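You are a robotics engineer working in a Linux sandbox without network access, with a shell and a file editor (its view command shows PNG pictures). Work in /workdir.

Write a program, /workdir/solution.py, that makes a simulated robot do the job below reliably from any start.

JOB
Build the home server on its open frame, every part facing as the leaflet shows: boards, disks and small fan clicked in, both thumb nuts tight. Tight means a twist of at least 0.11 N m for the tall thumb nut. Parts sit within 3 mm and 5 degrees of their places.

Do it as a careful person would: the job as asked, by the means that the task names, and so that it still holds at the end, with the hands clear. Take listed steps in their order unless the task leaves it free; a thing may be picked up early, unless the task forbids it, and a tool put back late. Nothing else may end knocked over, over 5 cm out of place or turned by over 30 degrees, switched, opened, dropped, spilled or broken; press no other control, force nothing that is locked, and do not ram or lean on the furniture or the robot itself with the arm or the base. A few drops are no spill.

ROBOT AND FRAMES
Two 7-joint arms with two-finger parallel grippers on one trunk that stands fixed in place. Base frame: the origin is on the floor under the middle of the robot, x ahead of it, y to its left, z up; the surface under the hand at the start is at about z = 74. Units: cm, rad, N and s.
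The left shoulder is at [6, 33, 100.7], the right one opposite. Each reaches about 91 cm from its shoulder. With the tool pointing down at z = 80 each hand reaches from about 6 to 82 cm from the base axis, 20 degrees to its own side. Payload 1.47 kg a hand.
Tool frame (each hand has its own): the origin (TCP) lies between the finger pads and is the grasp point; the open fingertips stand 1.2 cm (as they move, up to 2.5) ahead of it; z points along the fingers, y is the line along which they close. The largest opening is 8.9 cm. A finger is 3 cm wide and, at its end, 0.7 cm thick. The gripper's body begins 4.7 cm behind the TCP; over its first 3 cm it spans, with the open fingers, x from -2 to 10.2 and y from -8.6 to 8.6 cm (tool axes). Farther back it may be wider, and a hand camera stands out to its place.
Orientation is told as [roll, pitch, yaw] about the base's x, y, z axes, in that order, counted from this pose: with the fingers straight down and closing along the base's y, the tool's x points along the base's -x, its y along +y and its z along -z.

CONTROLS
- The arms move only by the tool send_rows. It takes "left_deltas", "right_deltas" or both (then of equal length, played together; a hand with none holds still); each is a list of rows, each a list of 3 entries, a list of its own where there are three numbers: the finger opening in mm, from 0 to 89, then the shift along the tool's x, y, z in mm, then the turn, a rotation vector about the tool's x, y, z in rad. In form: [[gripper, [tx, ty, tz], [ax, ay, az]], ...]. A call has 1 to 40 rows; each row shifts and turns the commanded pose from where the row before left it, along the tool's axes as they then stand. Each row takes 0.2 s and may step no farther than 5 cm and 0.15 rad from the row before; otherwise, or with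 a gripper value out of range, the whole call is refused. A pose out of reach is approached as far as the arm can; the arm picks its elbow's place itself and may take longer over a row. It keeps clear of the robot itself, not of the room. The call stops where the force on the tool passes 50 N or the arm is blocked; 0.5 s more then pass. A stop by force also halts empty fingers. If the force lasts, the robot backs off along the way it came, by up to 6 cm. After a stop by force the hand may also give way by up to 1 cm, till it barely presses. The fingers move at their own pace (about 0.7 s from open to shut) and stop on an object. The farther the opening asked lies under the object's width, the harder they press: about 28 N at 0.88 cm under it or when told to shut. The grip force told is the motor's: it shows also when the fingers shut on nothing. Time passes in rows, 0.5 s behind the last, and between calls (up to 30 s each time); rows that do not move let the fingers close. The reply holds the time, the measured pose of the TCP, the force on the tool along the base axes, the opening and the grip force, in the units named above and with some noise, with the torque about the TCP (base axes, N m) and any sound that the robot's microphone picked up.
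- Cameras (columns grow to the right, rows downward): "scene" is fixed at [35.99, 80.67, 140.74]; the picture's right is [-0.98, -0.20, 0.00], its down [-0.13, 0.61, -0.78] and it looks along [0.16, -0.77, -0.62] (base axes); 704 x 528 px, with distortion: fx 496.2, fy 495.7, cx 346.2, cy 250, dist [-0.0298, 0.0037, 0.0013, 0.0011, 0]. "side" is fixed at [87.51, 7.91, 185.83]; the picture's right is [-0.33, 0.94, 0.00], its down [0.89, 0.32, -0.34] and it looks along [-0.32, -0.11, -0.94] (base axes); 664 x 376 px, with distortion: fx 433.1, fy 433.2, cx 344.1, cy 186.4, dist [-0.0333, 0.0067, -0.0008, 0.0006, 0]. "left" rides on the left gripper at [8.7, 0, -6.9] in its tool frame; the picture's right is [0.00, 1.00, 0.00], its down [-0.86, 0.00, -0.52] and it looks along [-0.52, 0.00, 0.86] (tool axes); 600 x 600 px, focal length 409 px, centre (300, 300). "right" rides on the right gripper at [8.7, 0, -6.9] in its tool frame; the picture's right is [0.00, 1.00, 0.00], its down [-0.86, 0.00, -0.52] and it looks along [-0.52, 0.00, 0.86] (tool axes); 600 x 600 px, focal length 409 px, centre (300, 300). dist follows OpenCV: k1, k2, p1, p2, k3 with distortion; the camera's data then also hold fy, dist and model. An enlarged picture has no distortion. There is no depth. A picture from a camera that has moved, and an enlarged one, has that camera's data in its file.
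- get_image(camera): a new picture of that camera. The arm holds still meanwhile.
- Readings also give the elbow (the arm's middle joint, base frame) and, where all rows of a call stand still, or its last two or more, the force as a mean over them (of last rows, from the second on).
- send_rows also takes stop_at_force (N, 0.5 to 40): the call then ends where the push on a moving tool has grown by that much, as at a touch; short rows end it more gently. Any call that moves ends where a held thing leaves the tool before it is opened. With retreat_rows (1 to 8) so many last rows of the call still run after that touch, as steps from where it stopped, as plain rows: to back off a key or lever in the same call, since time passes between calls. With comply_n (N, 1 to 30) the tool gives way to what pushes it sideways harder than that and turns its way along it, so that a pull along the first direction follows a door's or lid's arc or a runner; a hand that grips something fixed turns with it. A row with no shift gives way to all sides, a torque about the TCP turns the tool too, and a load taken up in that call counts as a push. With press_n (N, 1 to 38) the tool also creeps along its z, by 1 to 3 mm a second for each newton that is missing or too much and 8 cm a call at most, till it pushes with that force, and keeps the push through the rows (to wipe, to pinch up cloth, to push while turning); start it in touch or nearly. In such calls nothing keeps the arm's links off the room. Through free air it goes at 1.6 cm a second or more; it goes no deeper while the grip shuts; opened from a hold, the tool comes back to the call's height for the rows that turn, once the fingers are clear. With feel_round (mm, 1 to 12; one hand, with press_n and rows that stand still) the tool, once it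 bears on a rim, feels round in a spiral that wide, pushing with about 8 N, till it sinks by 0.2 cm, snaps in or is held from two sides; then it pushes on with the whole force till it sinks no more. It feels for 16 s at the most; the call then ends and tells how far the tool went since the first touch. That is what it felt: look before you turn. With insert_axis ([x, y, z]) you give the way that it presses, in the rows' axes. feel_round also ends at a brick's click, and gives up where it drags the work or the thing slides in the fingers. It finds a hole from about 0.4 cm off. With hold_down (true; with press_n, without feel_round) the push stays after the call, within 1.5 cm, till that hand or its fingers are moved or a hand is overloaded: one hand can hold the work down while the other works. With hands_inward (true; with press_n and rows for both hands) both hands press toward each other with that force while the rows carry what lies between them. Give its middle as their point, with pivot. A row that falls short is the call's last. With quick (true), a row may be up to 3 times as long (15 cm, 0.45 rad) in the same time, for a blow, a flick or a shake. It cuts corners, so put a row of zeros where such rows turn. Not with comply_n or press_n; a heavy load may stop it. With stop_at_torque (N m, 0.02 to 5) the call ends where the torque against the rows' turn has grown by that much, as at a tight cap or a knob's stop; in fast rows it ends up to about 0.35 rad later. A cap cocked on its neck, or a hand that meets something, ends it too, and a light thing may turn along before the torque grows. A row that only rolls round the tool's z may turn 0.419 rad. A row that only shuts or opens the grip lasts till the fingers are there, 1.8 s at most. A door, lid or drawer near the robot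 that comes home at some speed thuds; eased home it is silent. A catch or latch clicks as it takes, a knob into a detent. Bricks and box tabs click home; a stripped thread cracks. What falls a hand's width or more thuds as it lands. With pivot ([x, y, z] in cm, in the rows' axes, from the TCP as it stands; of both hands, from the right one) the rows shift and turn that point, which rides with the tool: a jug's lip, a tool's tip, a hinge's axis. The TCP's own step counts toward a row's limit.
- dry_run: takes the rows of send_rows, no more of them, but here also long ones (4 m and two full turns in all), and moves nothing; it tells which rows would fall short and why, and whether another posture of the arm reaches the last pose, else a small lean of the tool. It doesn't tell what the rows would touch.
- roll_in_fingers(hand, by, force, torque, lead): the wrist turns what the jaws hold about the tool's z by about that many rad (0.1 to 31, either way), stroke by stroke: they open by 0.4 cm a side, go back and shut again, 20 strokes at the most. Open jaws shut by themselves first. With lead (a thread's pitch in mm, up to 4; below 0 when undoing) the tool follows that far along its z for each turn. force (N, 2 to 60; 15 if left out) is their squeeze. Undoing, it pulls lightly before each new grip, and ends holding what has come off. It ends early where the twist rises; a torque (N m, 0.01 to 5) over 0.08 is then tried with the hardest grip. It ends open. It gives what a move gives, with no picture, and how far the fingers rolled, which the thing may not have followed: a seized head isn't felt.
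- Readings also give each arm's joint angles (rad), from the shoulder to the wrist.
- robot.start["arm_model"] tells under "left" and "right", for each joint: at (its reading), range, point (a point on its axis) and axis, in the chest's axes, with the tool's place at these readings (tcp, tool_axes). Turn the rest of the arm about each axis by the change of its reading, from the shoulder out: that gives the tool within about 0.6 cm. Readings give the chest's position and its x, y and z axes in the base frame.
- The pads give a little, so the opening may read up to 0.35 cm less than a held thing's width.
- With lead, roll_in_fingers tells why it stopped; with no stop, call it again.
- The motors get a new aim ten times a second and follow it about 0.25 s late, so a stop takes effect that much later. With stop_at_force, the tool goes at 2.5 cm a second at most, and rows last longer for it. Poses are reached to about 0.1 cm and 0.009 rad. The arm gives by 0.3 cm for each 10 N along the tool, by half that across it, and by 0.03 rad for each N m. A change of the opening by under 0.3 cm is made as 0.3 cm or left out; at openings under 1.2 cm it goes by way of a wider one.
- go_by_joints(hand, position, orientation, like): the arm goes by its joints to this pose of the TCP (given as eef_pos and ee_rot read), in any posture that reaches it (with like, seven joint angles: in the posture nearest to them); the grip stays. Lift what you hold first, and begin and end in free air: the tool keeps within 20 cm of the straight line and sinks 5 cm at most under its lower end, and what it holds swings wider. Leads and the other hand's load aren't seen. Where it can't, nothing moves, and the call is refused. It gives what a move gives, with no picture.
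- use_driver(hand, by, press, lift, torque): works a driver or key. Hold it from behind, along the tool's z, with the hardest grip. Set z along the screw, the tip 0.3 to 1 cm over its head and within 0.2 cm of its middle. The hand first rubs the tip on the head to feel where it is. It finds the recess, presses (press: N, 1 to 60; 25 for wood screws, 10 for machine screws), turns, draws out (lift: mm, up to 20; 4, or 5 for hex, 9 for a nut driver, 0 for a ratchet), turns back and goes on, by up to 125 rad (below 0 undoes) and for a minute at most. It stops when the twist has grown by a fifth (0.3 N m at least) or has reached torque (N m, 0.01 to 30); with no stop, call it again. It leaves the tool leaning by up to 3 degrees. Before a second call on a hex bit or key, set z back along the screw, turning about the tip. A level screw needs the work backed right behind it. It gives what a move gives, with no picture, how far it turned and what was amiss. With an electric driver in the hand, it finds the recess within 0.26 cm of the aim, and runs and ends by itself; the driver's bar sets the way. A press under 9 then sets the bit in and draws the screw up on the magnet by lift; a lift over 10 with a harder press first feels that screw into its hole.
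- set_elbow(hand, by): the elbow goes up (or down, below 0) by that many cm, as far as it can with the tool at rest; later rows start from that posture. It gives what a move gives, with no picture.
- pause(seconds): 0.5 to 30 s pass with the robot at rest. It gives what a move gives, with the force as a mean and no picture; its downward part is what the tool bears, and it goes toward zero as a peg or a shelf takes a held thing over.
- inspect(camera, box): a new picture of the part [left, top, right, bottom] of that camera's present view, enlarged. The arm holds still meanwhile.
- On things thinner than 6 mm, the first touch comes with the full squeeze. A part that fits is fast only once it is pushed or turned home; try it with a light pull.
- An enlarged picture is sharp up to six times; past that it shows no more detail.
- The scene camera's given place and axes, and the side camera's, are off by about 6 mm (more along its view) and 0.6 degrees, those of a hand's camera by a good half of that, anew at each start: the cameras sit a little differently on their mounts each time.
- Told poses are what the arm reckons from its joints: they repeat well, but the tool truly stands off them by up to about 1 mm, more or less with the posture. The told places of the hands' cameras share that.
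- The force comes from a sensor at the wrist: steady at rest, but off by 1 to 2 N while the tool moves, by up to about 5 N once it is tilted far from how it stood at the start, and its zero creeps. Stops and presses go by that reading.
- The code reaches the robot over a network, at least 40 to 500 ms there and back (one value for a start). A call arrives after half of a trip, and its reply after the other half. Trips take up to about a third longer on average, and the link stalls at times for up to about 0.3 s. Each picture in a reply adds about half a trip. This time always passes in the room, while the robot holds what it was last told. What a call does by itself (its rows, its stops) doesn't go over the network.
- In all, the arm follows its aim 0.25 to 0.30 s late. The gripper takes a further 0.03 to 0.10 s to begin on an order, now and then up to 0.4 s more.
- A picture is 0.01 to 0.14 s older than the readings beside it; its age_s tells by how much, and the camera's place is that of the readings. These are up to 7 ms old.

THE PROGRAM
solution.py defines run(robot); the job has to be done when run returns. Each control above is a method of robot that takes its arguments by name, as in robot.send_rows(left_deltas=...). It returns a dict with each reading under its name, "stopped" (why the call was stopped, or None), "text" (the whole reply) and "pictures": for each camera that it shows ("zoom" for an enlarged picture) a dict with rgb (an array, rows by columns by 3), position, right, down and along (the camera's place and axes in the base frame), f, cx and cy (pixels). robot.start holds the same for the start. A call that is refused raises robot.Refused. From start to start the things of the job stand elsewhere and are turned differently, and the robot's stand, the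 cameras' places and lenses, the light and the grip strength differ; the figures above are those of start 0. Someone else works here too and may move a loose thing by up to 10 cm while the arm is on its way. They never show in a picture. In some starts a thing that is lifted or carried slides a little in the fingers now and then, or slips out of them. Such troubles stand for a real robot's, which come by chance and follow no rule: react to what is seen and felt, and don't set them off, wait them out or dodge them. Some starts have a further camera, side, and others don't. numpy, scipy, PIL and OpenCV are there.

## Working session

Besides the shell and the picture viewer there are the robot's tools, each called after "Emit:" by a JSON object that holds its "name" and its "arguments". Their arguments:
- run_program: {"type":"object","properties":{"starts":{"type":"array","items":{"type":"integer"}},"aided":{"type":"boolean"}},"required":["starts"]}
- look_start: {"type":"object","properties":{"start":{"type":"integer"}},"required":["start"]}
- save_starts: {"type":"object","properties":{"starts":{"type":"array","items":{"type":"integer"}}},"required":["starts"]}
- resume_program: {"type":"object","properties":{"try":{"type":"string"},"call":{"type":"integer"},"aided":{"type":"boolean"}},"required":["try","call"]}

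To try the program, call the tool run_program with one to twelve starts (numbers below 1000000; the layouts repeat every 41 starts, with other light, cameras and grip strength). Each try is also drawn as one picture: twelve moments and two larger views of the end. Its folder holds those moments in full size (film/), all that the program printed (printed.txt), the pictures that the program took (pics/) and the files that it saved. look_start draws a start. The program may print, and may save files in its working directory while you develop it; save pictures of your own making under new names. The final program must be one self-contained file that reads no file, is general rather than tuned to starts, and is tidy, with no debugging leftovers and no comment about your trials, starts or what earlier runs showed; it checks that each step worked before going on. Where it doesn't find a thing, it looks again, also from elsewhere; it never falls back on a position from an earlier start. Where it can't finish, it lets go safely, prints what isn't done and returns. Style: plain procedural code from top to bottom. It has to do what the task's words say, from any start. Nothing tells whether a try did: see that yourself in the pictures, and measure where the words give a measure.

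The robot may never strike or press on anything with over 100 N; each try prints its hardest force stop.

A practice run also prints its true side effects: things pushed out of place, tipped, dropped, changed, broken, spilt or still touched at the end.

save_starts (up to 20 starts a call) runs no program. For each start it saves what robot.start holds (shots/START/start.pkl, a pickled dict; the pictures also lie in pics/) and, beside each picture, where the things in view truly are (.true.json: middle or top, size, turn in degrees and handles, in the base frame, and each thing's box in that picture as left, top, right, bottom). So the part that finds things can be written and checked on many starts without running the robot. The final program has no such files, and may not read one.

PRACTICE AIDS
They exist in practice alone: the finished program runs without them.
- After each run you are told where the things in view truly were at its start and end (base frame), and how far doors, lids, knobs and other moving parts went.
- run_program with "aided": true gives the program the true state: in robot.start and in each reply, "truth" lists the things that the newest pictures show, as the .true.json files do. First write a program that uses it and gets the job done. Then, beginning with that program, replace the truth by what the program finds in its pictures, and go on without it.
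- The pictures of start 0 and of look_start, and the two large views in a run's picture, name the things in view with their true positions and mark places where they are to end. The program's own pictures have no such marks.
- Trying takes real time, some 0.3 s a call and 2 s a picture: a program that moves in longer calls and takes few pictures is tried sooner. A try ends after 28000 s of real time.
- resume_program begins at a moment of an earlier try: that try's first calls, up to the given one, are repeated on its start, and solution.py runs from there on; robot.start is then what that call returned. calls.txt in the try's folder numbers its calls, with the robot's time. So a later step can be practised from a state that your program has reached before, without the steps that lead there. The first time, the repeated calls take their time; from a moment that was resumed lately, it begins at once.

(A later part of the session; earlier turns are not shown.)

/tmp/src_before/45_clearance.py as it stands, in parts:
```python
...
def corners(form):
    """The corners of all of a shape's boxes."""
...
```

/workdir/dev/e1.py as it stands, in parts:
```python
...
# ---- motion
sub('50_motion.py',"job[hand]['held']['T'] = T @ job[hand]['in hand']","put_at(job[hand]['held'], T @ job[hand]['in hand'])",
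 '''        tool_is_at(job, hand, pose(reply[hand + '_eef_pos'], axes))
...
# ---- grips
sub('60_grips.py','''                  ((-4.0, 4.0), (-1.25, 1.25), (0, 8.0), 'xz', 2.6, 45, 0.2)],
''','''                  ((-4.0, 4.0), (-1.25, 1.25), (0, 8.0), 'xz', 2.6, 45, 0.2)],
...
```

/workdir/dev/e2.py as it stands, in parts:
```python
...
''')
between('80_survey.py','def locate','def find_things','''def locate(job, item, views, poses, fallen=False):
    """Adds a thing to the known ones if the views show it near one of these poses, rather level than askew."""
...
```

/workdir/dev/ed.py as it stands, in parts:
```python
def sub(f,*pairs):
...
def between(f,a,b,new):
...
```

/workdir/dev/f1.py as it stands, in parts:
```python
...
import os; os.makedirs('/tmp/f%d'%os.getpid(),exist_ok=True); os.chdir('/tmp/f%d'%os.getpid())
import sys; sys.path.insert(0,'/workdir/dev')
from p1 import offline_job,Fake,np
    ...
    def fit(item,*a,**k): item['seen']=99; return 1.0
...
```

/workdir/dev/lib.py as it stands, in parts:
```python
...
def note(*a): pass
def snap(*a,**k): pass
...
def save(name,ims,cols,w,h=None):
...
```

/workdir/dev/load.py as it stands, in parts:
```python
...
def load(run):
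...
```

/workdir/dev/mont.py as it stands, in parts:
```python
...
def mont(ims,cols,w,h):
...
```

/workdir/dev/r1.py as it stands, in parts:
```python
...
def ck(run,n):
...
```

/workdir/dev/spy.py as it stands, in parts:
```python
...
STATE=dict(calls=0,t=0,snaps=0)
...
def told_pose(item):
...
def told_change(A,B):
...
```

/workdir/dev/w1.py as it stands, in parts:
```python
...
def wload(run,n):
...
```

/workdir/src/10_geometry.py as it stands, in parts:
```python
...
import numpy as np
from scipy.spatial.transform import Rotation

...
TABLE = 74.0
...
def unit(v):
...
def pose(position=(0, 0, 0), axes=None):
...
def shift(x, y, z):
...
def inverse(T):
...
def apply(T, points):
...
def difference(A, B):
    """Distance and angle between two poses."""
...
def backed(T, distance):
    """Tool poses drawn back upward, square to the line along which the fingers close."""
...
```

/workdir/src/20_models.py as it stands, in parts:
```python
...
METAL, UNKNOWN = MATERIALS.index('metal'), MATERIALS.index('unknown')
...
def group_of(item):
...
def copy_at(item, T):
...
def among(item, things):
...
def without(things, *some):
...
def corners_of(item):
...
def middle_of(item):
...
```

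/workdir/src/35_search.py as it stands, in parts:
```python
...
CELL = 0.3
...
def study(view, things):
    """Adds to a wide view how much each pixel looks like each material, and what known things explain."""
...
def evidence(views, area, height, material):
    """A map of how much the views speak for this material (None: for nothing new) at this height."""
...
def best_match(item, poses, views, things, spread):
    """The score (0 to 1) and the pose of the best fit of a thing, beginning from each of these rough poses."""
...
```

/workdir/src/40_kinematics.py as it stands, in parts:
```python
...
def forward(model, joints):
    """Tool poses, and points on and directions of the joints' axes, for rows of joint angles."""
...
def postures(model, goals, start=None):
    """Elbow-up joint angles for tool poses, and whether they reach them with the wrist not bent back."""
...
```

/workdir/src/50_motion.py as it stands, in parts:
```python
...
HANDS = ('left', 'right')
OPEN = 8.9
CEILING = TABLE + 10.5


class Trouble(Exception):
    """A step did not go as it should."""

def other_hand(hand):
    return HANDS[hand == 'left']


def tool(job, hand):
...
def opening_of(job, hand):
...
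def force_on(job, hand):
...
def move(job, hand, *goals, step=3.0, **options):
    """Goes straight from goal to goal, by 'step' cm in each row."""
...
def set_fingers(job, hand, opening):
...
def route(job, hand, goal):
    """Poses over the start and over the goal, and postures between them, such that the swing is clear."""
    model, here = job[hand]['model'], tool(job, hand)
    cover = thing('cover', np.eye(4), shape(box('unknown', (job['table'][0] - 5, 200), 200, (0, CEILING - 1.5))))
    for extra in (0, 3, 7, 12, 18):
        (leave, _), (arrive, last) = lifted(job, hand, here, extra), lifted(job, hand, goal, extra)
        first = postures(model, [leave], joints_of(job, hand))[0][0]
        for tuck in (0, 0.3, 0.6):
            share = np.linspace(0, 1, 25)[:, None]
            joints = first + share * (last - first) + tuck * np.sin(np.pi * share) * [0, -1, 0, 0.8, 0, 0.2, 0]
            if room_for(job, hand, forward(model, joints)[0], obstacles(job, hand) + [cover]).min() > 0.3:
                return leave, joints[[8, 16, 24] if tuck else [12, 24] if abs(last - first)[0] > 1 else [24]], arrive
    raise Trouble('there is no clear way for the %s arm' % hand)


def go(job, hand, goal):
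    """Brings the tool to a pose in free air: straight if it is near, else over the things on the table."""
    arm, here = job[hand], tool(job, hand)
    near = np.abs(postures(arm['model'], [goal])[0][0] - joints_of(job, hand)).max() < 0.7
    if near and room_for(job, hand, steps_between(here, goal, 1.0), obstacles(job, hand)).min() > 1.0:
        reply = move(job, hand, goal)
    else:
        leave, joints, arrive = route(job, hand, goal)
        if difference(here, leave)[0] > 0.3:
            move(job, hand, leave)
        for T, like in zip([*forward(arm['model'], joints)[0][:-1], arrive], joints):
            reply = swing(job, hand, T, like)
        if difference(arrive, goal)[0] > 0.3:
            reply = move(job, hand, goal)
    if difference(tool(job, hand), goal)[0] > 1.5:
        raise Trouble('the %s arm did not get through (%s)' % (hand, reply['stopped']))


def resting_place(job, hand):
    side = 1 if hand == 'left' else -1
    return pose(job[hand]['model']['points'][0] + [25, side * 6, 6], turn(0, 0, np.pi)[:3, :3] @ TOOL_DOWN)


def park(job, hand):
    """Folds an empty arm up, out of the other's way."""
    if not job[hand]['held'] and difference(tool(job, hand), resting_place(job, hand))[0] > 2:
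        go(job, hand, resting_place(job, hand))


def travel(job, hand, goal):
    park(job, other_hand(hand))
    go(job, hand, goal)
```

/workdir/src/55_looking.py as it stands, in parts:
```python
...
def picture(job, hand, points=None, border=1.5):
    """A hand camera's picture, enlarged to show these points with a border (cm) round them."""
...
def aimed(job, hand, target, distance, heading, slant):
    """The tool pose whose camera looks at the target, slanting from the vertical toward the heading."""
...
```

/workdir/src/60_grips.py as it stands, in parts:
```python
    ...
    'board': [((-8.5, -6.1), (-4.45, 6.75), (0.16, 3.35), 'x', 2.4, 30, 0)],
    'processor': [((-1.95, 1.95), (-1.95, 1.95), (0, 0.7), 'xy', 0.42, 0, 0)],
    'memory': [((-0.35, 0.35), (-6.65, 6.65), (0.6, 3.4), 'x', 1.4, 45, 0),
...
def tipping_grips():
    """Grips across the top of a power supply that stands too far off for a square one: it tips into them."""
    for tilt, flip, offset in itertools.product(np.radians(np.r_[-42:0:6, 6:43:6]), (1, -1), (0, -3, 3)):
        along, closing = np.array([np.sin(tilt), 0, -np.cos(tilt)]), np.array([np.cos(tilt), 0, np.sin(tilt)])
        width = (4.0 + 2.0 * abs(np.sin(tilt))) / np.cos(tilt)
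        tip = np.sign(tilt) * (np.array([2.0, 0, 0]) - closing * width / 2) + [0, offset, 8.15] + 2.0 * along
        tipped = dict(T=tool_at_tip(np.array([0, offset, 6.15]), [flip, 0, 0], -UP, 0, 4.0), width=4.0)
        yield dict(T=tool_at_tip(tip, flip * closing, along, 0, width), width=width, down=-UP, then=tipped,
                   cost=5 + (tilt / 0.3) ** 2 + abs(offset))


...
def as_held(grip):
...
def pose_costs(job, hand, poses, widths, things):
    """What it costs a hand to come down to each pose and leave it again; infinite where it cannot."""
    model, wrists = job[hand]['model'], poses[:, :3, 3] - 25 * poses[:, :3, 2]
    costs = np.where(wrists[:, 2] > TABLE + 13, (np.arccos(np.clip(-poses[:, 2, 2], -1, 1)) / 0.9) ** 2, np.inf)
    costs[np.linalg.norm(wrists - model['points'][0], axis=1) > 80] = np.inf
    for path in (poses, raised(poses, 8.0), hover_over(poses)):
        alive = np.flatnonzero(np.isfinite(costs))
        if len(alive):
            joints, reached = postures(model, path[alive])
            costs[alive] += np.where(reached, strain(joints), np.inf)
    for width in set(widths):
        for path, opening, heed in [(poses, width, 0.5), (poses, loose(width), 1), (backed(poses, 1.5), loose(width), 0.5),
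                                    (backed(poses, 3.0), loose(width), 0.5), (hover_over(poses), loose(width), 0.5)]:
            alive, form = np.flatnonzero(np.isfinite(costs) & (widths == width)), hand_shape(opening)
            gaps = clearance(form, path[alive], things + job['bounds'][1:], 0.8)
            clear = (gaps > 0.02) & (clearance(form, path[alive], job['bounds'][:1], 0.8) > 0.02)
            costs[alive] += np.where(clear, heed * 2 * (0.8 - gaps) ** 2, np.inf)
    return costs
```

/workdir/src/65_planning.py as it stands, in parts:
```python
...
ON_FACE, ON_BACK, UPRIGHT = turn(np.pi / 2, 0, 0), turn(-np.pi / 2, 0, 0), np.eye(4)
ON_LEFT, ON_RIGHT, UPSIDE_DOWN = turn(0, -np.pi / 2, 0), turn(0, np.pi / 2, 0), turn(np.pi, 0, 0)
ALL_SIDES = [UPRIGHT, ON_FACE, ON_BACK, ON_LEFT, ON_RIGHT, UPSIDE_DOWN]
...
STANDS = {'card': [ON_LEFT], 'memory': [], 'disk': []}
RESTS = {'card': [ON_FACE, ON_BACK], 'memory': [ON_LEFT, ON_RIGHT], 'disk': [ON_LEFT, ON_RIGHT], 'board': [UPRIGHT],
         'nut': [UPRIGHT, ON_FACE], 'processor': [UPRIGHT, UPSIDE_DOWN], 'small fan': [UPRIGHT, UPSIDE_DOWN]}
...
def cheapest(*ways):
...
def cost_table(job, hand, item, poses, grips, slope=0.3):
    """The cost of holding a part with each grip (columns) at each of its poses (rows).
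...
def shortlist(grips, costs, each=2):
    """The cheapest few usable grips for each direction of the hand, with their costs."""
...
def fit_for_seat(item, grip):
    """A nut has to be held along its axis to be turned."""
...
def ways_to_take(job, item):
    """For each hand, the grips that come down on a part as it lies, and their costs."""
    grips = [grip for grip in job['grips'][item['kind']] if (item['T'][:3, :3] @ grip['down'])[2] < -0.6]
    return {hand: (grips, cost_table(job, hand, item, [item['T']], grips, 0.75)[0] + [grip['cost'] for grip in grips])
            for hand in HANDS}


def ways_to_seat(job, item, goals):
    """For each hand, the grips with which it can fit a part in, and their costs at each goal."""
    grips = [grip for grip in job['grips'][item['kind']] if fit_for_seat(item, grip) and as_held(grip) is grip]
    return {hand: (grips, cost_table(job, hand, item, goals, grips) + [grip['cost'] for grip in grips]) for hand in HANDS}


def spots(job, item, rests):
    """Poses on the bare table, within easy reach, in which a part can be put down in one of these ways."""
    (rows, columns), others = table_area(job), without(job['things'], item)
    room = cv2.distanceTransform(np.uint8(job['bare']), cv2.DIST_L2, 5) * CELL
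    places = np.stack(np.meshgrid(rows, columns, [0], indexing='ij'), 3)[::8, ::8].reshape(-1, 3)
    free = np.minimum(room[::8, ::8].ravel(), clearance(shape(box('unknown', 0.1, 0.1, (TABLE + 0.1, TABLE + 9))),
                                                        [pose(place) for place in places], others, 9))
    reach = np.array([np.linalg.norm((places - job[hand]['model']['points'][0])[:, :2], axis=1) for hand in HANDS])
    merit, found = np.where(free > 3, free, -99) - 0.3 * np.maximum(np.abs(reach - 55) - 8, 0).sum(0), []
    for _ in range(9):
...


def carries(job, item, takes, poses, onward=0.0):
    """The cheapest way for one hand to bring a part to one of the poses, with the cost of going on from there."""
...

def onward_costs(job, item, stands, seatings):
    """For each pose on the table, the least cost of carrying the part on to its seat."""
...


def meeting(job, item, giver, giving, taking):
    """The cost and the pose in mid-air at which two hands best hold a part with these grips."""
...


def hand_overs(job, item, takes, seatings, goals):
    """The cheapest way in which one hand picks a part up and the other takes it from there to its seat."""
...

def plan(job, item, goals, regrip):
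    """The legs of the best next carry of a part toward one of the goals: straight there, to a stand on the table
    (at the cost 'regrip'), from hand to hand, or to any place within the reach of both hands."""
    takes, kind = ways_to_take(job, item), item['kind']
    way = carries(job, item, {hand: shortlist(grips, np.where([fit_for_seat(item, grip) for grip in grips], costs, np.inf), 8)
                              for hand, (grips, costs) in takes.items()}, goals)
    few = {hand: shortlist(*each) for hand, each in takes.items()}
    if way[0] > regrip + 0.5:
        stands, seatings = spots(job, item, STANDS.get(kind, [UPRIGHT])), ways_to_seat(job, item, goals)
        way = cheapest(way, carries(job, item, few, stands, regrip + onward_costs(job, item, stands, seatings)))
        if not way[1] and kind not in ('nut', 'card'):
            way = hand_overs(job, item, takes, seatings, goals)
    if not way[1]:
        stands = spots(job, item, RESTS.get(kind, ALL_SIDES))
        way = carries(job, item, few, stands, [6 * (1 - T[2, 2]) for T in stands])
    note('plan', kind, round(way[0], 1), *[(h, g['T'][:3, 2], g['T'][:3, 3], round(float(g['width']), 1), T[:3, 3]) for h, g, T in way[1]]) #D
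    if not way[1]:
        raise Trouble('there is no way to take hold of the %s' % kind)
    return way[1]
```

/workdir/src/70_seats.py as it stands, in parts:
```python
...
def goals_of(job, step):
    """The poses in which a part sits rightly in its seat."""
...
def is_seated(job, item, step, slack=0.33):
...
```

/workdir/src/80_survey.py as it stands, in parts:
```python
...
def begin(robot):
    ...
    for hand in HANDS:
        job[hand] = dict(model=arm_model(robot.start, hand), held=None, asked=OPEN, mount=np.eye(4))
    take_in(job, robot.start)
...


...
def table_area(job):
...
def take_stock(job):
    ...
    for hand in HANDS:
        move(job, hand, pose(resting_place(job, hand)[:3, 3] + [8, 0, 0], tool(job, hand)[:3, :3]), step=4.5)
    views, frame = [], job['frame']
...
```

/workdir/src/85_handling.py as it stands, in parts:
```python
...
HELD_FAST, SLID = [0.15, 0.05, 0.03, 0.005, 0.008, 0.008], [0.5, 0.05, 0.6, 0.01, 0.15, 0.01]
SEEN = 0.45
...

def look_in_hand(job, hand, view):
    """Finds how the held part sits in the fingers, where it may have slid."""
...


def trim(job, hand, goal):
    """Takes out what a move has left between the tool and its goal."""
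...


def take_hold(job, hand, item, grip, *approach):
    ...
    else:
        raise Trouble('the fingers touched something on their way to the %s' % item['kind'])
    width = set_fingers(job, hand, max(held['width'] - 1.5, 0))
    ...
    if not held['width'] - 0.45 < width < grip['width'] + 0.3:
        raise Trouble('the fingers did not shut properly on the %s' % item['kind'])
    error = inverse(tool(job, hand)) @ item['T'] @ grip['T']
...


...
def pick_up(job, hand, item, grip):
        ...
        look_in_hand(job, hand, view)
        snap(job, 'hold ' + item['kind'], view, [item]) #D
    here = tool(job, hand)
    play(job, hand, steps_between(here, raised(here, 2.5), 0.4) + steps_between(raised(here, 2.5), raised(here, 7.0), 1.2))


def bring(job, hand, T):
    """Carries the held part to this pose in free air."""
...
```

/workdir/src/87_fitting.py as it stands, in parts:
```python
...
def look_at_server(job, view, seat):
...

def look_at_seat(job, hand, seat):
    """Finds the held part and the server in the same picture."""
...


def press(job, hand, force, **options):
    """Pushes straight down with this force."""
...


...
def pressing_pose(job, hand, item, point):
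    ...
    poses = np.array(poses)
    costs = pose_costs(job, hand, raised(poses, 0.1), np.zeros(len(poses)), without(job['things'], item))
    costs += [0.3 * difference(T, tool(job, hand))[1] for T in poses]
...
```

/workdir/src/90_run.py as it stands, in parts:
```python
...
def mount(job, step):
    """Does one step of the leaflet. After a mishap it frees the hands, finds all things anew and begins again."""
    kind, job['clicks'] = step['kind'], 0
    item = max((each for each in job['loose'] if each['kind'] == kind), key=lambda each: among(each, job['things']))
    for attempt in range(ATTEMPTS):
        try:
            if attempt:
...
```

```bash
cd /workdir && sed -n '75,86p' runs/014_start20/calls.log | sed 's/| left joints allow.*//' | cut -c1-230; grep -h " tip " runs/014_start*/log.txt | awk '{print}' | sort -k6 | cut -c1-110 | awk '($6>0.3||$6<-0.1)' ; cat > dev/p4.py <<'EOF'
from r1 import *
job=ck('014_start8',375); step=job['steps'][0]; item=[p for p in job['loose'] if p['kind']=='card'][0]
print(job['table'],[(t['kind'],np.round(middle_of(t),0)) for t in job['things'] if not among(t,job['frame']['mounted'])])
goals=goals_of(job,step)
st=spots(job,item,[ON_LEFT]); print(len(st),sorted({tuple(np.round(apply(T,item['shape']['middle'])[:2]).tolist()) for T in st}))
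se=ways_to_seat(job,item,goals); print({h:np.isfinite(v[1]).sum() for h,v in se.items()})
on=onward_costs(job,item,st,se); print(np.isfinite(on).sum())
good=[T for T,c in zip(st,on) if np.isfinite(c)]
s2=ways_to_seat(job,item,good)
for h,(g,t) in s2.items():
    print(h,sorted({(tuple(np.round(x['T'][:3,2],2).tolist()),tuple(x['down'].tolist())) for x,c in zip(g,t.min(0)) if np.isfinite(c) and x['width']>5}))
EOF
cd dev; python3 p4.py
```

```text
75 152.4 send_rows left {'left_deltas': 4, 'press_n': 10, 'insert_axis': [0.26, -0.01, 0.97], 'comply_n': 2} [63.97, -12.78, 80.39] [-0.1, 0.6, 5.8] [0.22, 0.17, 0.03] 2.4 None 
76 154.2 send_rows left {'left_deltas': 1} [63.97, -12.78, 80.43] [0.0, -0.3, 0.0] [0.05, -0.01, 0.0] 3.35 None 
77 156.4 send_rows left {'left_deltas': 8} [62.9, -12.82, 86.38] [-0.2, -0.4, -0.4] [0.07, -0.04, 0.02] 3.35 None 
78 157.6 send_rows left {'left_deltas': 1} [62.92, -12.87, 86.57] [-0.2, -0.2, 0.0] [0.04, -0.03, 0.01] 0.0 None 
79 158.5 send_rows left {'left_deltas': 1} [62.9, -12.86, 87.18] [-0.3, 0.2, -0.1] [-0.02, -0.04, -0.01] 0.0 None 
80 164.1 go_by_joints left {'position': [64.8, -4.59, 87.26], 'orientation': [0.0, -0.26, -1.51]} [64.77, -4.53, 87.27] [-0.3, -0.4, 0.2] [0.05, -0.03, 0.02] 0.0 None | 
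81 165.2 send_rows left {'left_deltas': 3} [64.81, -4.72, 81.01] [-0.1, -0.1, -0.3] [-0.01, -0.01, 0.01] 0.0 None 
82 166.4 send_rows left {'left_deltas': 4, 'stop_at_force': 5} [64.86, -4.64, 80.71] [-0.3, 0.2, 0.4] [-0.04, -0.04, 0.01] 0.0 stopped in row 3 (left hand): the force on the tool changed by as much as was asked; the commanded pose
83 167.6 send_rows left {'left_deltas': 3, 'stop_at_force': 8} [64.86, -4.64, 80.67] [-1.3, 0.6, 1.1] [-0.01, -0.01, 0.01] 0.0 stopped in row 3 (left hand): the force on the tool changed by as much as was asked; the commanded pose
84 168.9 send_rows left {'left_deltas': 3, 'stop_at_force': 8} [64.87, -4.64, 80.63] [-1.4, 0.4, 2.1] [-0.01, -0.04, -0.01] 0.0 stopped in row 3 (left hand): the force on the tool changed by as much as was asked; the commanded pos
85 170.4 send_rows left {'left_deltas': 18, 'stop_at_force': 4} [64.86, -4.64, 80.63] [-1.9, 0.6, 1.6] [0.0, -0.01, 0.0] 0.0 stopped in row 5 (left hand): the force on the tool changed by as much as was asked; the commanded pose n
86 172.7 send_rows left {'left_deltas': 8} [64.84, -3.53, 87.52] [-0.1, 0.1, 0.7] [0.0, -0.02, 0.02] 0.0 None 
276 602 tip (0.01 -0.04 0.40 | 0.0 0.1 0.0) [-0.4 -0.4  0.7] [-0.  0. -1.]
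85 170 tip (0.06 -0.05 2.11 | 0.1 -0.1 -0.1) [-1.9  0.6  1.6] [ 0.02 -0.26 -0.97]
(np.float64(31.00000000000005), np.float64(-50.400000000000375), np.float64(79.79999999999839)) [('leaflet', array([84., 28., 87.])), ('frame', array([60., 17., 76.])), ('holder', array([ 43., -20.,  75.])), ('disk', array([ 41., -29.,  78.])), ('disk', array([ 42., -24.,  78.])), ('power supply', array([42., 12., 78.])), ('large fan', array([ 73., -13.,  78.])), ('large fan', array([62., -9., 78.])), ('card', array([ 51., -25.,  75.]))]
96 [(35.0, 4.0), (35.0, 14.0), (42.0, -41.0), (44.0, -3.0), (51.0, -41.0), (54.0, -5.0), (61.0, -41.0), (63.0, -32.0), (63.0, -22.0)]
{'left': np.int64(65), 'right': np.int64(12)}
39
left [((-1.0, -0.0, 0.0), (-1.0, -0.0, -0.0)), ((-0.97, -0.26, 0.0), (-1.0, -0.0, -0.0)), ((-0.97, 0.26, -0.0), (-1.0, -0.0, -0.0)), ((-0.87, -0.5, 0.0), (-1.0, -0.0, -0.0)), ((-0.87, -0.5, -0.0), (-0.0, -1.0, -0.0)), ((-0.87, 0.5, -0.0), (-1.0, -0.0, -0.0)), ((-0.87, 0.5, 0.0), (0.0, 1.0, 0.0)), ((-0.71, -0.71, 0.0), (-1.0, -0.0, -0.0)), ((-0.71, -0.71, -0.0), (-0.0, -1.0, -0.0)), ((-0.71, 0.71, -0.0), (-1.0, -0.0, -0.0)), ((-0.71, 0.71, 0.0), (0.0, 1.0, 0.0)), ((-0.5, -0.87, 0.0), (-1.0, -0.0, -0.0)), ((-0.5, -0.87, -0.0), (-0.0, -1.0, -0.0)), ((-0.5, 0.87, -0.0), (-1.0, -0.0, -0.0)), ((-0.5, 0.87, 0.0), (0.0, 1.0, 0.0)), ((-0.26, -0.97, -0.0), (-0.0, -1.0, -0.0)), ((-0.26, 0.97, 0.0), (0.0, 1.0, 0.0))]
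right [((-1.0, -0.0, 0.0), (-1.0, -0.0, -0.0)), ((-0.97, -0.26, 0.0), (-1.0, -0.0, -0.0)), ((-0.97, 0.26, -0.0), (-1.0, -0.0, -0.0)), ((-0.87, -0.5, 0.0), (-1.0, -0.0, -0.0)), ((-0.87, -0.5, -0.0), (-0.0, -1.0, -0.0)), ((-0.87, 0.5, -0.0), (-1.0, -0.0, -0.0)), ((-0.87, 0.5, 0.0), (0.0, 1.0, 0.0)), ((-0.71, -0.71, 0.0), (-1.0, -0.0, -0.0)), ((-0.71, -0.71, -0.0), (-0.0, -1.0, -0.0)), ((-0.71, 0.71, -0.0), (-1.0, -0.0, -0.0)), ((-0.71, 0.71, 0.0), (0.0, 1.0, 0.0)), ((-0.5, -0.87, 0.0), (-1.0, -0.0, -0.0)), ((-0.5, -0.87, -0.0), (-0.0, -1.0, -0.0)), ((-0.5, 0.87, -0.0), (-1.0, -0.0, -0.0)), ((-0.5, 0.87, 0.0), (0.0, 1.0, 0.0)), ((-0.26, -0.97, -0.0), (-0.0, -1.0, -0.0)), ((-0.26, 0.97, 0.0), (0.0, 1.0, 0.0))]
```

```bash
cd /workdir && cp -r src /tmp/src_ctx5 && cat > /tmp/e.py <<'EOF'
import sys; sys.path.insert(0,'/workdir/dev')
from ed import *
# parking, shunning
between('50_motion.py','def resting_place','def travel','''def resting_place(job, hand):
    """The tool pose of a folded arm, whose camera watches the middle of the table from beside its shoulder."""
    sight = WATCHED - job[hand]['model']['points'][0] - [8, 10 if hand == 'left' else -10, 14]
    return aimed(job, hand, WATCHED, np.linalg.norm(sight), np.arctan2(sight[1], sight[0]), np.arccos(-unit(sight)[2]))


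def park(job, hand):
    """Folds an empty arm up, out of the other's way."""
    if not job[hand]['held'] and difference(tool(job, hand), resting_place(job, hand))[0] > 2:
        go(job, hand, resting_place(job, hand))
        set_fingers(job, hand, OPEN)


''')
sub('50_motion.py','CEILING = TABLE + 10.5\n','CEILING = TABLE + 10.5\nWATCHED = np.array([58.0, 5.0, TABLE + 10])\n',
 "def other_hand(hand):",'''def shun(job, hand, T, why):
    """Gives up a tool pose, which the next plans are to keep away from."""
    job[hand]['shunned'].append(T)
    raise Trouble(why)


def other_hand(hand):''',
 "    raise Trouble('there is no clear way for the %s arm' % hand)","    shun(job, hand, goal, 'there is no clear way for the %s arm' % hand)",
 "        raise Trouble('the %s arm did not get through (%s)' % (hand, reply['stopped']))","        shun(job, hand, goal, 'the %s arm did not get through (%s)' % (hand, reply['stopped']))")
sub('80_survey.py',"asked=OPEN, mount=np.eye(4))","asked=OPEN, mount=np.eye(4), shunned=[])",
 "pose(resting_place(job, hand)[:3, 3] + [8, 0, 0], tool(job, hand)[:3, :3])","pose(job[hand]['model']['points'][0] * [1, 1.2, 1] + [33, 0, 6], tool(job, hand)[:3, :3])")
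sub('85_handling.py',"        raise Trouble('the fingers touched something on their way to the %s' % item['kind'])","        shun(job, hand, goal, 'the fingers touched something on their way to the %s' % item['kind'])",
 "        raise Trouble('the fingers did not shut properly on the %s' % item['kind'])","        shun(job, hand, goal, 'the fingers did not shut properly on the %s' % item['kind'])")
sub('60_grips.py',"""    costs[np.linalg.norm(wrists - model['points'][0], axis=1) > 80] = np.inf
""","""    costs[np.linalg.norm(wrists - model['points'][0], axis=1) > 80] = np.inf
    apart = np.linalg.norm((np.array([poses[:, :3, 3], wrists]) - resting_place(job, other_hand(hand))[:3, 3])[..., :2], axis=2)
    costs += np.where(apart.min(0) > 18, (np.maximum(32 - apart.min(0), 0) / 6) ** 2, np.inf)
    for T in job[hand]['shunned']:
        costs += 4 * (np.linalg.norm(poses[:, :3, 3] - T[:3, 3], axis=1) < 12) * (poses[:, :3, 2] @ T[:3, 2] > 0.9)
""")
sub('90_run.py',"    kind, job['clicks'] = step['kind'], 0\n","    kind, job['clicks'] = step['kind'], 0\n    for hand in HANDS:\n        job[hand]['shunned'] = []\n")
sub('87_fitting.py',"np.zeros(len(poses)), without(job['things'], item))","np.zeros(len(poses)), job['things'])")
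# tipping
sub('60_grips.py',"(4.0 + 2.0 * abs(np.sin(tilt)))","(4.0 + 2.6 * abs(np.sin(tilt)))","[0, offset, 8.15] + 2.0 * along","[0, offset, 8.15] + 2.6 * along","np.array([0, offset, 6.15])","np.array([0, offset, 5.6])","(0, -3, 3)):","(0, -1.5, 1.5, -3, 3)):")
sub('85_handling.py',"""        snap(job, 'hold ' + item['kind'], view, [item]) #D
    here""","""        snap(job, 'hold ' + item['kind'], view, [item]) #D
    else:
        toward = -tool(job, hand)[:3, 2] * [1, 1, 0]
        move(job, hand, pose(8.0 * toward) @ tool(job, hand), step=0.4, stop_at_force=15)
        note('tipped', opening_of(job, hand), force_on(job, hand)) #D
    here""")
# side view
between('85_handling.py','def look_in_hand','def trim','''def look_in_hand(job, hand, view, *side_views):
    """Finds how the held part sits in the fingers, where it may have slid."""
    item, here = job[hand]['held'], tool(job, hand)
    before, others = item['T'], without(job['things'], item)
    fit(item, [view], others, HELD_FAST, here, (0.4, 0.2, 0.12, 0.1))
    note('in hand', item['kind'], item['seen'], told_change(inverse(here) @ before, inverse(here) @ item['T']), opening_of(job, hand)) #D
    tries = [(fit(copy_at(item, item['T']), [view, *side_views], others, np.divide(HELD_FAST, 3), here, (0.1,)) + 0.06, item['T'])]
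    for drop in (0, 0.8, 1.6) if side_views else (0,):
        slid = copy_at(item, backed(here, -drop) @ inverse(here) @ before)
        share = fit(slid, [view, *side_views], others, SLID, here, (1.2, 0.8, 0.4, 0.2, 0.12, 0.1))
        note('   two', round(tries[0][0] - .06, 2), round(share, 2), slid['seen'], told_change(inverse(here) @ item['T'], inverse(here) @ slid['T'])) if not drop or share > tries[0][0] else 0 #D
        if share > SEEN and np.abs(corners_of(slid) - corners_of(item)).max() > 0.15:
            tries.append((share, slid['T']))
    item['T'] = max(tries, key=lambda each: each[0])[1]
    if item['T'] is not tries[0][1]: note('  SLID', told_change(inverse(here) @ before, inverse(here) @ item['T'])) #D
    job[hand]['in hand'] = inverse(here) @ item['T']


''')
between('87_fitting.py','def look_at_seat','def press(','''def side_view(job, hand):
    """The parked hand's picture of what this hand holds, set right by the server that shows in it."""
    frame = job['frame']
    view, twin = picture(job, other_hand(hand), corners_of(job[hand]['held']), 7.0), copy_at(frame, frame['T'])
    share = fit(twin, [view], without(job['things'], *group_of(frame)), [0.3] * 3 + [1e-5] * 3, reaches=(0.6, 0.3, 0.15, 0.1))
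    note('side', round(share, 2), twin['seen'], told_change(frame['T'], twin['T'])) #D
    if share > SEEN:
        view['T'] = frame['T'] @ inverse(twin['T']) @ view['T']
    return view


def look_at_seat(job, hand, seat):
    """Finds the server and the held part in the same picture."""
    item = job[hand]['held']
    view = picture(job, hand, np.vstack([corners_of(item), apply(job['frame']['T'] @ seat, corners(item['shape']))]), 4.0)
    look_at_server(job, view, seat)
    side = side_view(job, hand)
    look_in_hand(job, hand, view, side)
    STATE['calls'] -= 1; snap(job, 'seat ' + item['kind'], view, [item] + group_of(job['frame'])); STATE['calls'] += 1 #D
    snap(job, 'side ' + item['kind'], side, [item] + group_of(job['frame'])) #D


''')
EOF
python3 /tmp/e.py; cat dev/f1.py | head -40; cat > dev/p5.py <<'EOF'
from r1 import *
job=ck('014_start8',375)
for h in HANDS:
    T=resting_place(job,h); q,ok=postures(job[h]['model'],[T]); _,P,_=forward(job[h]['model'],q)
    print(h,T[:3,3],T[:3,2],q,ok,P[0][[3,5]])
EOF
cd dev; python3 p5.py
```

```text
# runs the built dev program on the stand-in, with perception stubbed.  usage: f1.py start[:kind:REST]
import os; os.makedirs('/tmp/f%d'%os.getpid(),exist_ok=True); os.chdir('/tmp/f%d'%os.getpid())
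import sys; sys.path.insert(0,'/workdir/dev')
from p1 import offline_job,Fake,np
G={}; exec(compile(open('/workdir/solution.py').read(),'solution.py','exec'),G)
for a in sys.argv[1:]:
    n,*lying=a.split(':'); n=int(n)
    oj,fr=offline_job(n)
    if lying:
        it=[w for w in oj['loose'] if w['kind']==lying[0]][0]; it['T']=G['shift'](62,45,0)@G['resting'](lying[0],G[lying[1]])
    class F(Fake):
        def send_rows(s,**k):
            job=G['JOB']
            if k.get('stop_at_force') in(5,4) and len(k.get('left_deltas',k.get('right_deltas')))>7:
                for h in('left','right'):
                    if h+'_deltas' in k and abs(np.linalg.norm(k[h+'_deltas'][0][1])-1.3)<.25: k[h+'_deltas']=k[h+'_deltas'][:-4]
            r=Fake.send_rows(s,**k)
            for h in('left','right'):
                if job[h]['held']: s.r[h+'_gripper_width']=r[h+'_gripper_width']=job[h]['width']
                elif G.get('W') and G['W'][0]==h: s.r[h+'_gripper_width']=r[h+'_gripper_width']=max(r[h+'_gripper_width'],G['W'][1])
            if k.get('press_n',0)>20: r['text']='heard: snap'
            return r
    def stock(job): job.update({k:oj[k] for k in('things','bare','table','bounds','loose','frame')}); G['JOB']=job
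    def fit(item,*a,**k): item['seen']=99; return 1.0
    th=G.setdefault('th',G['take_hold'])
    def hold(job,hand,item,grip,*ap):
        G['W']=(hand,G['as_held'](grip)['width']); th(job,hand,item,grip,*ap); G['W']=None
    G.update(take_stock=stock,fit=fit,take_hold=hold,snap=lambda *a:0,find_things=lambda *a:0,keep_views=lambda *a:0)
    G['run'](F(n)); os.system('grep -E "TROUBLE|PULL" log.txt; tail -1 log.txt; rm log.txt')
left [ 22.349  35.832 113.312] [ 0.39  -0.337 -0.857] [[-0.659 -1.208 -0.148  2.469  0.407  1.777  1.817]] [ True] [[-14.67   17.943 115.95 ]
 [  6.697  39.596 133.498]]
right [ 21.493 -34.954 113.8  ] [ 0.374  0.409 -0.832] [[-0.741 -1.179 -0.156  2.446  0.464  1.873  1.654]] [ True] [[-13.072 -16.687 116.69 ]
 [  6.308 -40.302 133.997]]
```

```bash
cd /workdir && ls shots/1/ shots/1/pics; python3 - <<'EOF'
import pickle,sys
sys.path.insert(0,'dev')
from mont import mont
from PIL import Image
ims=[(str(s),pickle.load(open(f'/workdir/shots/{s}/start.pkl','rb'))['pictures'][c]['rgb']) for s,c in((13,'scene'),(21,'scene'),(25,'scene'),(4,'side'),(5,'scene'),(19,'side'))]
Image.fromarray(mont(ims,3,600,420)).save('view/a.png')
EOF
```

```text
shots/1/:
pics
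start.pkl

shots/1/pics:
000_left.json
000_left.png
000_left.true.json
000_right.json
000_right.png
000_right.true.json
000_scene.json
000_scene.png
000_scene.true.json
000_side.json
000_side.png
000_side.true.json
```

View /workdir/view/a.png

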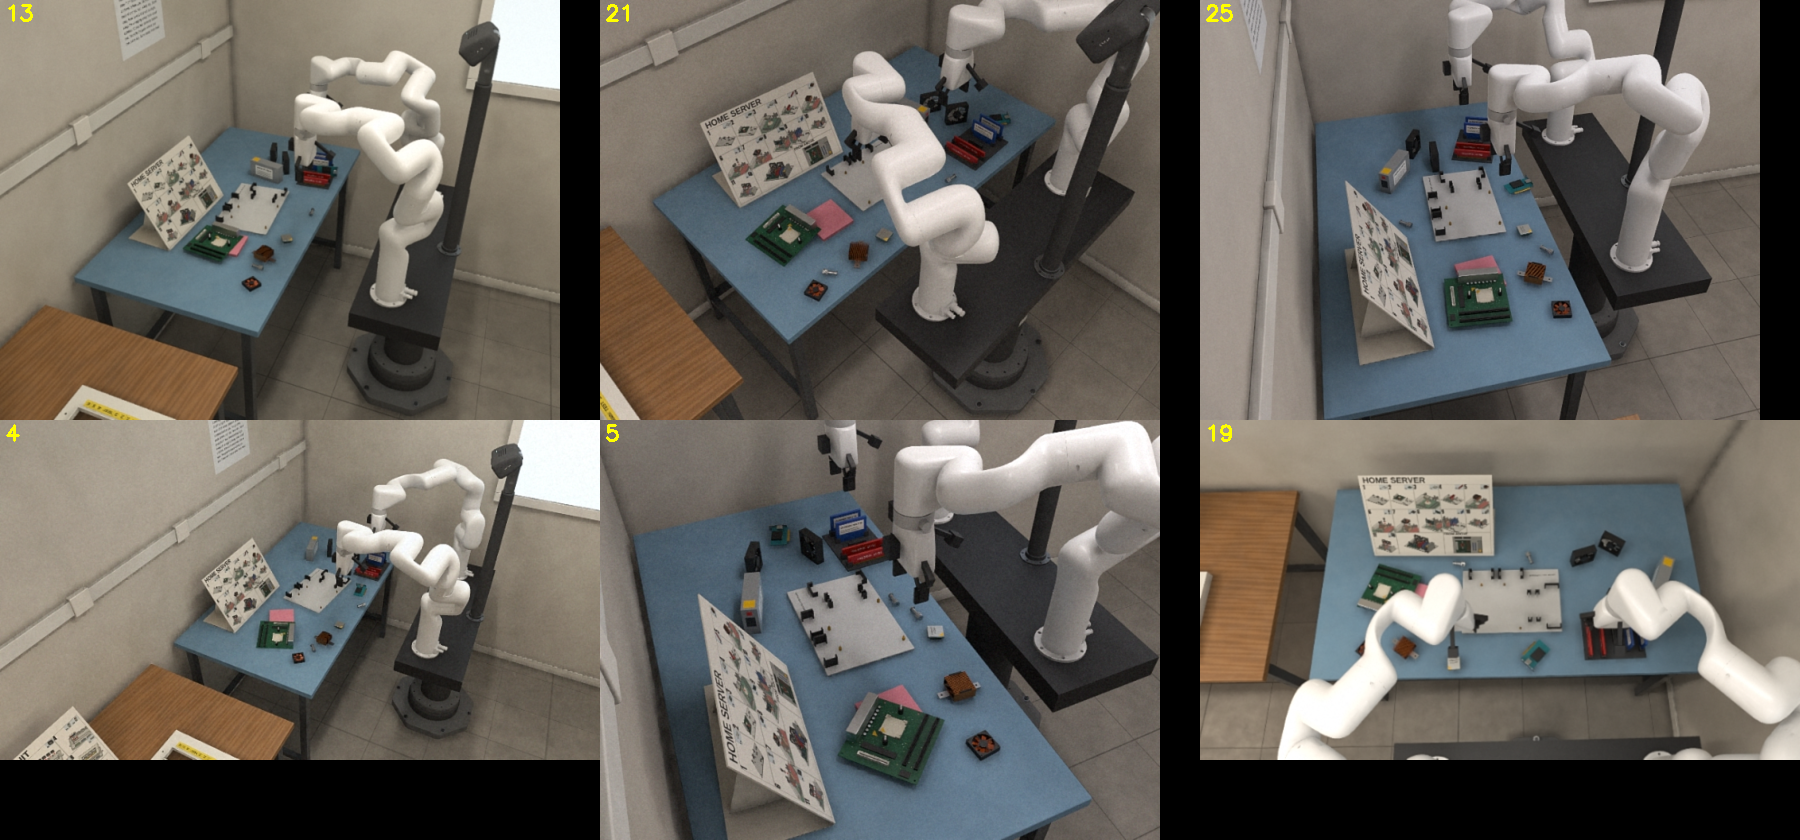

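```bash
cd /workdir && cat > /tmp/e.py <<'EOF'
import sys; sys.path.insert(0,'/workdir/dev')
from ed import *
sub('50_motion.py',"[8, 10 if hand == 'left' else -10, 14]","[12, 9 if hand == 'left' else -9, 16]")
between('65_planning.py','def ways_to_seat','def spots','''def ways_to_bring(job, item, poses, grips):
    """For each hand, these grips and their costs at each of the poses."""
    grips = [grip for grip in grips if as_held(grip) is grip]
    return {hand: (grips, cost_table(job, hand, item, poses, grips) + [grip['cost'] for grip in grips]) for hand in HANDS}


''')
between('65_planning.py','def onward_costs','def meeting','''def onward_costs(job, item, stands, bringings, count):
    """For each pose on the table, the least cost of carrying the part on from there, with so many of the best grips."""
    least = np.full(len(stands), np.inf)
    for hand, (grips, table) in bringings.items():
        grips, costs = shortlist(grips, table.min(0, initial=np.inf), 1)
        least = np.minimum(least, (cost_table(job, hand, item, stands, grips[:count]) + costs[:count]).min(1, initial=np.inf))
    return least


''')
between('65_planning.py','def plan(',None,'''def plan(job, item, goals, regrip):
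    """The legs of the best next carry of a part toward one of the goals: straight there, to a stand on the table
    (at the cost 'regrip'), from hand to hand, or else to a handier place, where it rests or falls flat."""
    takes, kind = ways_to_take(job, item), item['kind']
    way = carries(job, item, {hand: shortlist(grips, np.where([fit_for_seat(item, grip) for grip in grips], costs, np.inf), 8)
                              for hand, (grips, costs) in takes.items()}, goals)
    if way[0] > regrip + 0.5 or not way[1]:
        few, stands = {hand: shortlist(*each) for hand, each in takes.items()}, spots(job, item, STANDS.get(kind, [UPRIGHT]))
        seatings = ways_to_bring(job, item, goals, [grip for grip in job['grips'][kind] if fit_for_seat(item, grip)])
        onward = onward_costs(job, item, stands, seatings, 12)
        way = cheapest(way, carries(job, item, few, stands, regrip + onward))
        if not way[1] and kind not in ('nut', 'card'):
            way = hand_overs(job, item, takes, seatings, goals)
        if not way[1]:
            rests, best = spots(job, item, RESTS.get(kind, ALL_SIDES)), [stands[k] for k in np.argsort(onward)[:8]]
            onward = onward_costs(job, item, rests, ways_to_bring(job, item, best, job['grips'][kind]), 40)
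            way = carries(job, item, few, rests, np.minimum(onward, 20) + [6 * (1 - T[2, 2]) for T in rests])
        if not way[1]:
            way = carries(job, item, few, spots(job, item, [pose(axes=item['T'][:3, :3])]))
    note('plan', kind, round(way[0], 1), *[(h, g['T'][:3, 2], g['T'][:3, 3], round(float(g['width']), 1), T[:3, 3], T[2, :3]) for h, g, T in way[1]]) #D
    if not way[1]:
        raise Trouble('there is no way to take hold of the %s' % kind)
    return way[1]
''')
sub('65_planning.py',"@ grip['down'])[2] < -0.6]","@ grip['down'])[2] < -0.45]")
sub('60_grips.py',"'xy', 0.42, 0, 0)]","'xy', 0.42, 30, 0)]")
EOF
python3 /tmp/e.py; cd dev; sed -i "s/^job=ck('014_start8',375)/job=ck('014_start8',375); job['left']['shunned']=[]; job['right']['shunned']=[]/" p5.py; cat >> p5.py <<'EOF'
def note(*a): print(*a)
import lib; lib.note=note
step=job['steps'][0]; item=[p for p in job['loose'] if p['kind']=='card'][0]
for leg in range(4):
    t=time.time(); legs=plan(job,item,goals_of(job,step),3); print(time.time()-t); item['T']=legs[-1][2]
    if is_seated(job,item,step): break
EOF
python3 p5.py; cat p1.py
```

```text
left [ 26.032  34.614 114.713] [ 0.344 -0.318 -0.884] [[-0.359 -1.113 -0.129  2.406  0.331  1.644  2.026]] [ True] [[-16.697  25.188 118.308]
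 [ 10.746  39.442 134.953]]
right [ 25.155 -33.725 115.287] [ 0.334  0.392 -0.857] [[-0.403 -1.108 -0.147  2.393  0.398  1.711  1.883]] [ True] [[-16.301 -24.357 118.417]
 [ 10.11  -40.234 135.246]]
plan card 8.4 ('right', array([ 0., -1.,  0.]), array([-2.4  ,  1.741,  2.8  ]), 5.6, array([ 66.7 , -22.25,  74.9 ]), array([0., 1., 0.]))
4.153632879257202
plan card 7.0 ('right', array([-0.5  , -0.866, -0.   ]), array([0.151, 2.252, 2.8  ]), 5.6, array([41.342, -4.65 , 78.6  ]), array([1., 0., 0.]))
0.9003286361694336
plan card 2.6 ('left', array([-0.866, -0.   , -0.5  ]), array([3.359, 0.   , 4.216]), 1.2, array([69.451, 11.936, 75.86 ]), array([0., 0., 1.]))
0.25991058349609375
from lib import *
from fake import Fake
def offline_job(s):
    job=begin(Fake(s)); W=true_things(s)
    fr=job['frame']=[w for w in W if w['kind']=='frame'][0]
    x0=min(middle_of(w)[0] for w in W)
    set_bounds(job,max(x0-5,fr['T'][0,3]-26),-70,75); rows,cols=table_area(job)
    job['bare']=(rows[:,None]>job['table'][0])&(np.abs(cols)<55)[None]
    for w in W:
        if w['kind']=='board': w['T'][2,3]=max(w['T'][2,3],74)
        if w['kind']=='card' and w['T'][2,2]<.5: w['T'][2,3]=74.72
    job['things']=W; job['loose']=[w for w in W if w is not fr]; return job,fr
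def route_of(job,item,step):
    out=''
    for leg in range(5):
        level_nut(item); goals=goals_of(job,step)
        try: legs=plan(job,item,goals,REGRIP*(1+leg))
        except Trouble: return out+':FAIL'
        out+=':'
        for hand,grip,T in legs:
            l1=np.degrees(np.arccos(-(item['T']@grip['T'])[2,2]*.99999)); l2=np.degrees(np.arccos(-(T@as_held(grip)['T'])[2,2]*.99999))
            out+=f"{hand[0].upper()}{'t' if grip.get('then') else ''}"+(f"{l1:.0f}/{l2:.0f}" if max(l1,l2)>3 else '')
            item['T']=T
        if among(T,goals): return out
    return out+':LONG'
if __name__=='__main__':
  for s in map(int,sys.argv[1:]):
    job,fr=offline_job(s); out=f'{s:2d}'; t0=time.time()
    for step in leaflet_steps():
        item=[w for w in job['loose'] if w['kind']==step['kind']][0]; job['loose']=without(job['loose'],item)
        out+=' '+step['kind'][:3]
        if step['kind']=='nut':
            p=goals_of(job,step)[0][:3,3]; out+='[%.1f]'%np.linalg.norm((job[nearer_hand(job,p)]['model']['points'][0]-p)[:2])
        out+=route_of(job,item,step); item['T']=goals_of(job,step)[0]
    print(out,round(time.time()-t0),flush=True)
```

```bash
cd /workdir/dev && (python3 p1.py $(seq 0 29) > /tmp/p1.txt 2>&1 &) ; cat >> ../src/35_search.py <<'EOF'


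def tumbled(views, area, item, count):
    """Poses at any slant in which a thing best fills the space where the views show its colours and nothing known."""
    form, chance = item['shape'], np.random.default_rng(0)
    heights = np.arange(TABLE - CELL, TABLE + 14, CELL)
    wanted = [dict(view, likeness=view['likeness'][sorted(set(form['material']) - {UNKNOWN})].max(0)[None]) for view in views]
    space = np.stack([evidence(wanted, area, height, 0) * (height > TABLE) for height in heights], 2)
    origin, points = np.array([area[0][0], area[1][0], heights[0]]), form['half'] * chance.uniform(-1, 1, (3000, 3))
    points = points[(np.abs(points[:, None] + form['middle'] - (form['low'] + form['high']) / 2)
                     < (form['high'] - form['low']) / 2).all(2).any(1)][:100]

    def filled(places, turns):
        cells = (places[:, None] + points @ turns.as_matrix().transpose(0, 2, 1) - origin) / CELL
        return ndimage.map_coordinates(space, cells.reshape(-1, 3).T, order=1).reshape(len(places), -1).mean(1)

    odds = np.float64(ndimage.gaussian_filter(space, np.median(form['half']) / CELL / 2)).ravel() ** 6 + 1e-30
    places = origin + CELL * np.column_stack(np.unravel_index(chance.choice(space.size, 20000, p=odds / odds.sum()), space.shape))
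    turns = Rotation.from_quat(chance.normal(size=(len(places), 4)))
    scores = filled(places, turns)
    for size in np.geomspace(0.6, 0.08, 60):
        best = np.argsort(-scores)[:400]
        places, turns, scores = places[best], turns[best].as_quat(), scores[best]
        moved = places + size * chance.normal(size=places.shape)
        turned = Rotation.from_rotvec(0.35 * size * chance.normal(size=places.shape)) * Rotation.from_quat(turns)
        better = filled(moved, turned) > scores
        places[better], turns[better] = moved[better], turned.as_quat()[better]
        turns = Rotation.from_quat(turns)
        scores = filled(places, turns)
    found = []
    for index in np.argsort(-scores):
        T = pose(places[index], turns[index].as_matrix())
        if len(found) < count and all(sum(np.multiply(difference(T, other), (1, 4))) > 1.5 for other, _ in found):
            found.append((T, scores[index]))
    return [(score, T @ shift(*-form['middle'])) for T, score in found]
EOF
sed -i 's/^from scipy.spatial.transform import Rotation/from scipy import ndimage\nfrom scipy.spatial.transform import Rotation/' ../src/10_geometry.py
cat > w2.py <<'EOF'
from w1 import *
job,views,suspect=wload(sys.argv[1],int(sys.argv[2]))
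for v in views: study(v,job['things'])
t=time.time(); R=tumbled(views,table_area(job),suspect,16); print(time.time()-t)
for s,T in R:
    sc,T2=best_match(suspect,[T],views,job['things'],[1,1,1,.2,.2,.2])
    print(round(s,2),told_pose(copy_at(suspect,T)),'->',round(sc,2),told_pose(copy_at(suspect,T2)))
print(time.time()-t)
EOF
python3 w2.py 014_start10 129
```

```text
4.879171133041382
0.69 [ 77.877 -61.894  85.864] yaw -178.7 tilt 105.2 -> 0.0 [68.877 12.97  84.854] yaw -85.4 tilt 0.3
0.69 [ 77.037 -62.189  85.338] yaw 3.4 tilt 85.4 -> 0.0 [68.877 12.97  84.854] yaw -85.4 tilt 0.3
0.68 [ 77.399 -62.221  85.697] yaw 177.1 tilt 90.4 -> 0.0 [68.877 12.97  84.854] yaw -85.4 tilt 0.3
0.68 [ 77.96  -62.06   85.455] yaw 2.3 tilt 87.5 -> 0.0 [68.877 12.97  84.854] yaw -85.4 tilt 0.3
0.68 [ 77.584 -62.071  85.672] yaw -144.4 tilt 80.2 -> 0.0 [68.877 12.97  84.854] yaw -85.4 tilt 0.3
0.68 [ 77.741 -62.053  85.257] yaw 11.0 tilt 87.1 -> 0.0 [68.877 12.97  84.854] yaw -85.4 tilt 0.3
0.68 [ 78.559 -61.868  85.442] yaw 7.5 tilt 88.0 -> 0.0 [68.877 12.97  84.854] yaw -85.4 tilt 0.3
0.68 [ 77.75  -62.121  85.354] yaw -0.2 tilt 87.2 -> 0.0 [68.877 12.97  84.854] yaw -85.4 tilt 0.3
0.68 [ 78.329 -61.883  85.5  ] yaw 10.0 tilt 99.4 -> 0.0 [68.877 12.97  84.854] yaw -85.4 tilt 0.3
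0.68 [ 77.745 -61.432  85.659] yaw -162.3 tilt 87.6 -> 0.0 [68.877 12.97  84.854] yaw -85.4 tilt 0.3
0.68 [ 77.043 -61.477  85.584] yaw -149.8 tilt 97.4 -> 0.0 [68.877 12.97  84.854] yaw -85.4 tilt 0.3
0.68 [ 76.49  -61.848  85.478] yaw -135.1 tilt 87.2 -> 0.0 [68.877 12.97  84.854] yaw -85.4 tilt 0.3
0.68 [ 77.279 -61.756  85.396] yaw -177.1 tilt 96.0 -> 0.0 [68.877 12.97  84.854] yaw -85.4 tilt 0.3
0.68 [ 78.261 -61.672  85.766] yaw -61.4 tilt 110.9 -> 0.0 [68.877 12.97  84.854] yaw -85.4 tilt 0.3
0.68 [ 77.318 -61.507  85.794] yaw -48.5 tilt 97.8 -> 0.0 [68.877 12.97  84.854] yaw -85.4 tilt 0.3
0.68 [ 79.207 -61.846  85.623] yaw -149.1 tilt 101.3 -> 0.0 [68.877 12.97  84.854] yaw -85.4 tilt 0.3
6.818862199783325
```

```bash
cd /workdir/dev && cat > w2.py <<'EOF'
from w1 import *
job,views,suspect=wload(sys.argv[1],int(sys.argv[2]))
for v in views: study(v,job['things'])
p=middle_of(suspect); area=[a[np.abs(a-c)<14] for a,c in zip(table_area(job),p)]
t=time.time(); R=tumbled(views,area,suspect,12); print(time.time()-t)
for s,T in R:
    sc,T2=best_match(suspect,[T],views,job['things'],[1,1,1,.2,.2,.2])
    print(round(s,2),told_pose(copy_at(suspect,T)),'->',round(sc,2),told_pose(copy_at(suspect,T2)))
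print(time.time()-t)
EOF
python3 w2.py 014_start10 129
```

```text
1.0713706016540527
0.51 [75.493 19.033 76.322] yaw -72.3 tilt 86.5 -> 0.25 [75.458 19.466 76.906] yaw -108.1 tilt 88.0
0.5 [75.601 18.912 75.874] yaw 93.6 tilt 84.5 -> 0.27 [75.374 19.294 77.306] yaw 78.9 tilt 84.3
0.5 [75.463 19.183 76.327] yaw -87.1 tilt 83.9 -> 0.26 [75.382 19.271 77.198] yaw -102.4 tilt 86.5
0.5 [75.513 19.321 76.255] yaw 69.0 tilt 86.5 -> 0.24 [75.271 19.35  77.124] yaw -113.8 tilt 91.4
0.5 [75.512 18.826 76.217] yaw 91.2 tilt 93.0 -> 0.25 [75.625 19.385 74.498] yaw 82.3 tilt 107.3
0.5 [75.498 19.157 76.101] yaw -122.2 tilt 95.7 -> 0.28 [75.765 19.876 74.064] yaw -134.8 tilt 107.5
0.5 [75.615 18.432 76.268] yaw 93.4 tilt 85.4 -> 0.25 [74.694 19.414 77.723] yaw 87.9 tilt 91.2
0.49 [75.45  19.324 76.6  ] yaw -90.8 tilt 79.0 -> 0.25 [75.474 19.506 76.919] yaw -115.0 tilt 86.7
0.49 [75.503 19.101 76.525] yaw 74.8 tilt 97.2 -> 0.24 [75.794 19.725 74.304] yaw 40.0 tilt 108.6
0.49 [76.057 13.64  76.235] yaw -60.8 tilt 94.6 -> 0.26 [75.674 12.432 73.639] yaw -40.9 tilt 102.1
0.49 [75.965 14.181 76.449] yaw 76.9 tilt 96.0 -> 0.2 [75.684 13.702 73.149] yaw 71.5 tilt 100.0
0.49 [75.611 17.343 76.155] yaw 94.1 tilt 95.9 -> 0.28 [74.732 17.864 75.397] yaw 96.1 tilt 95.5
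4.687381744384766
```

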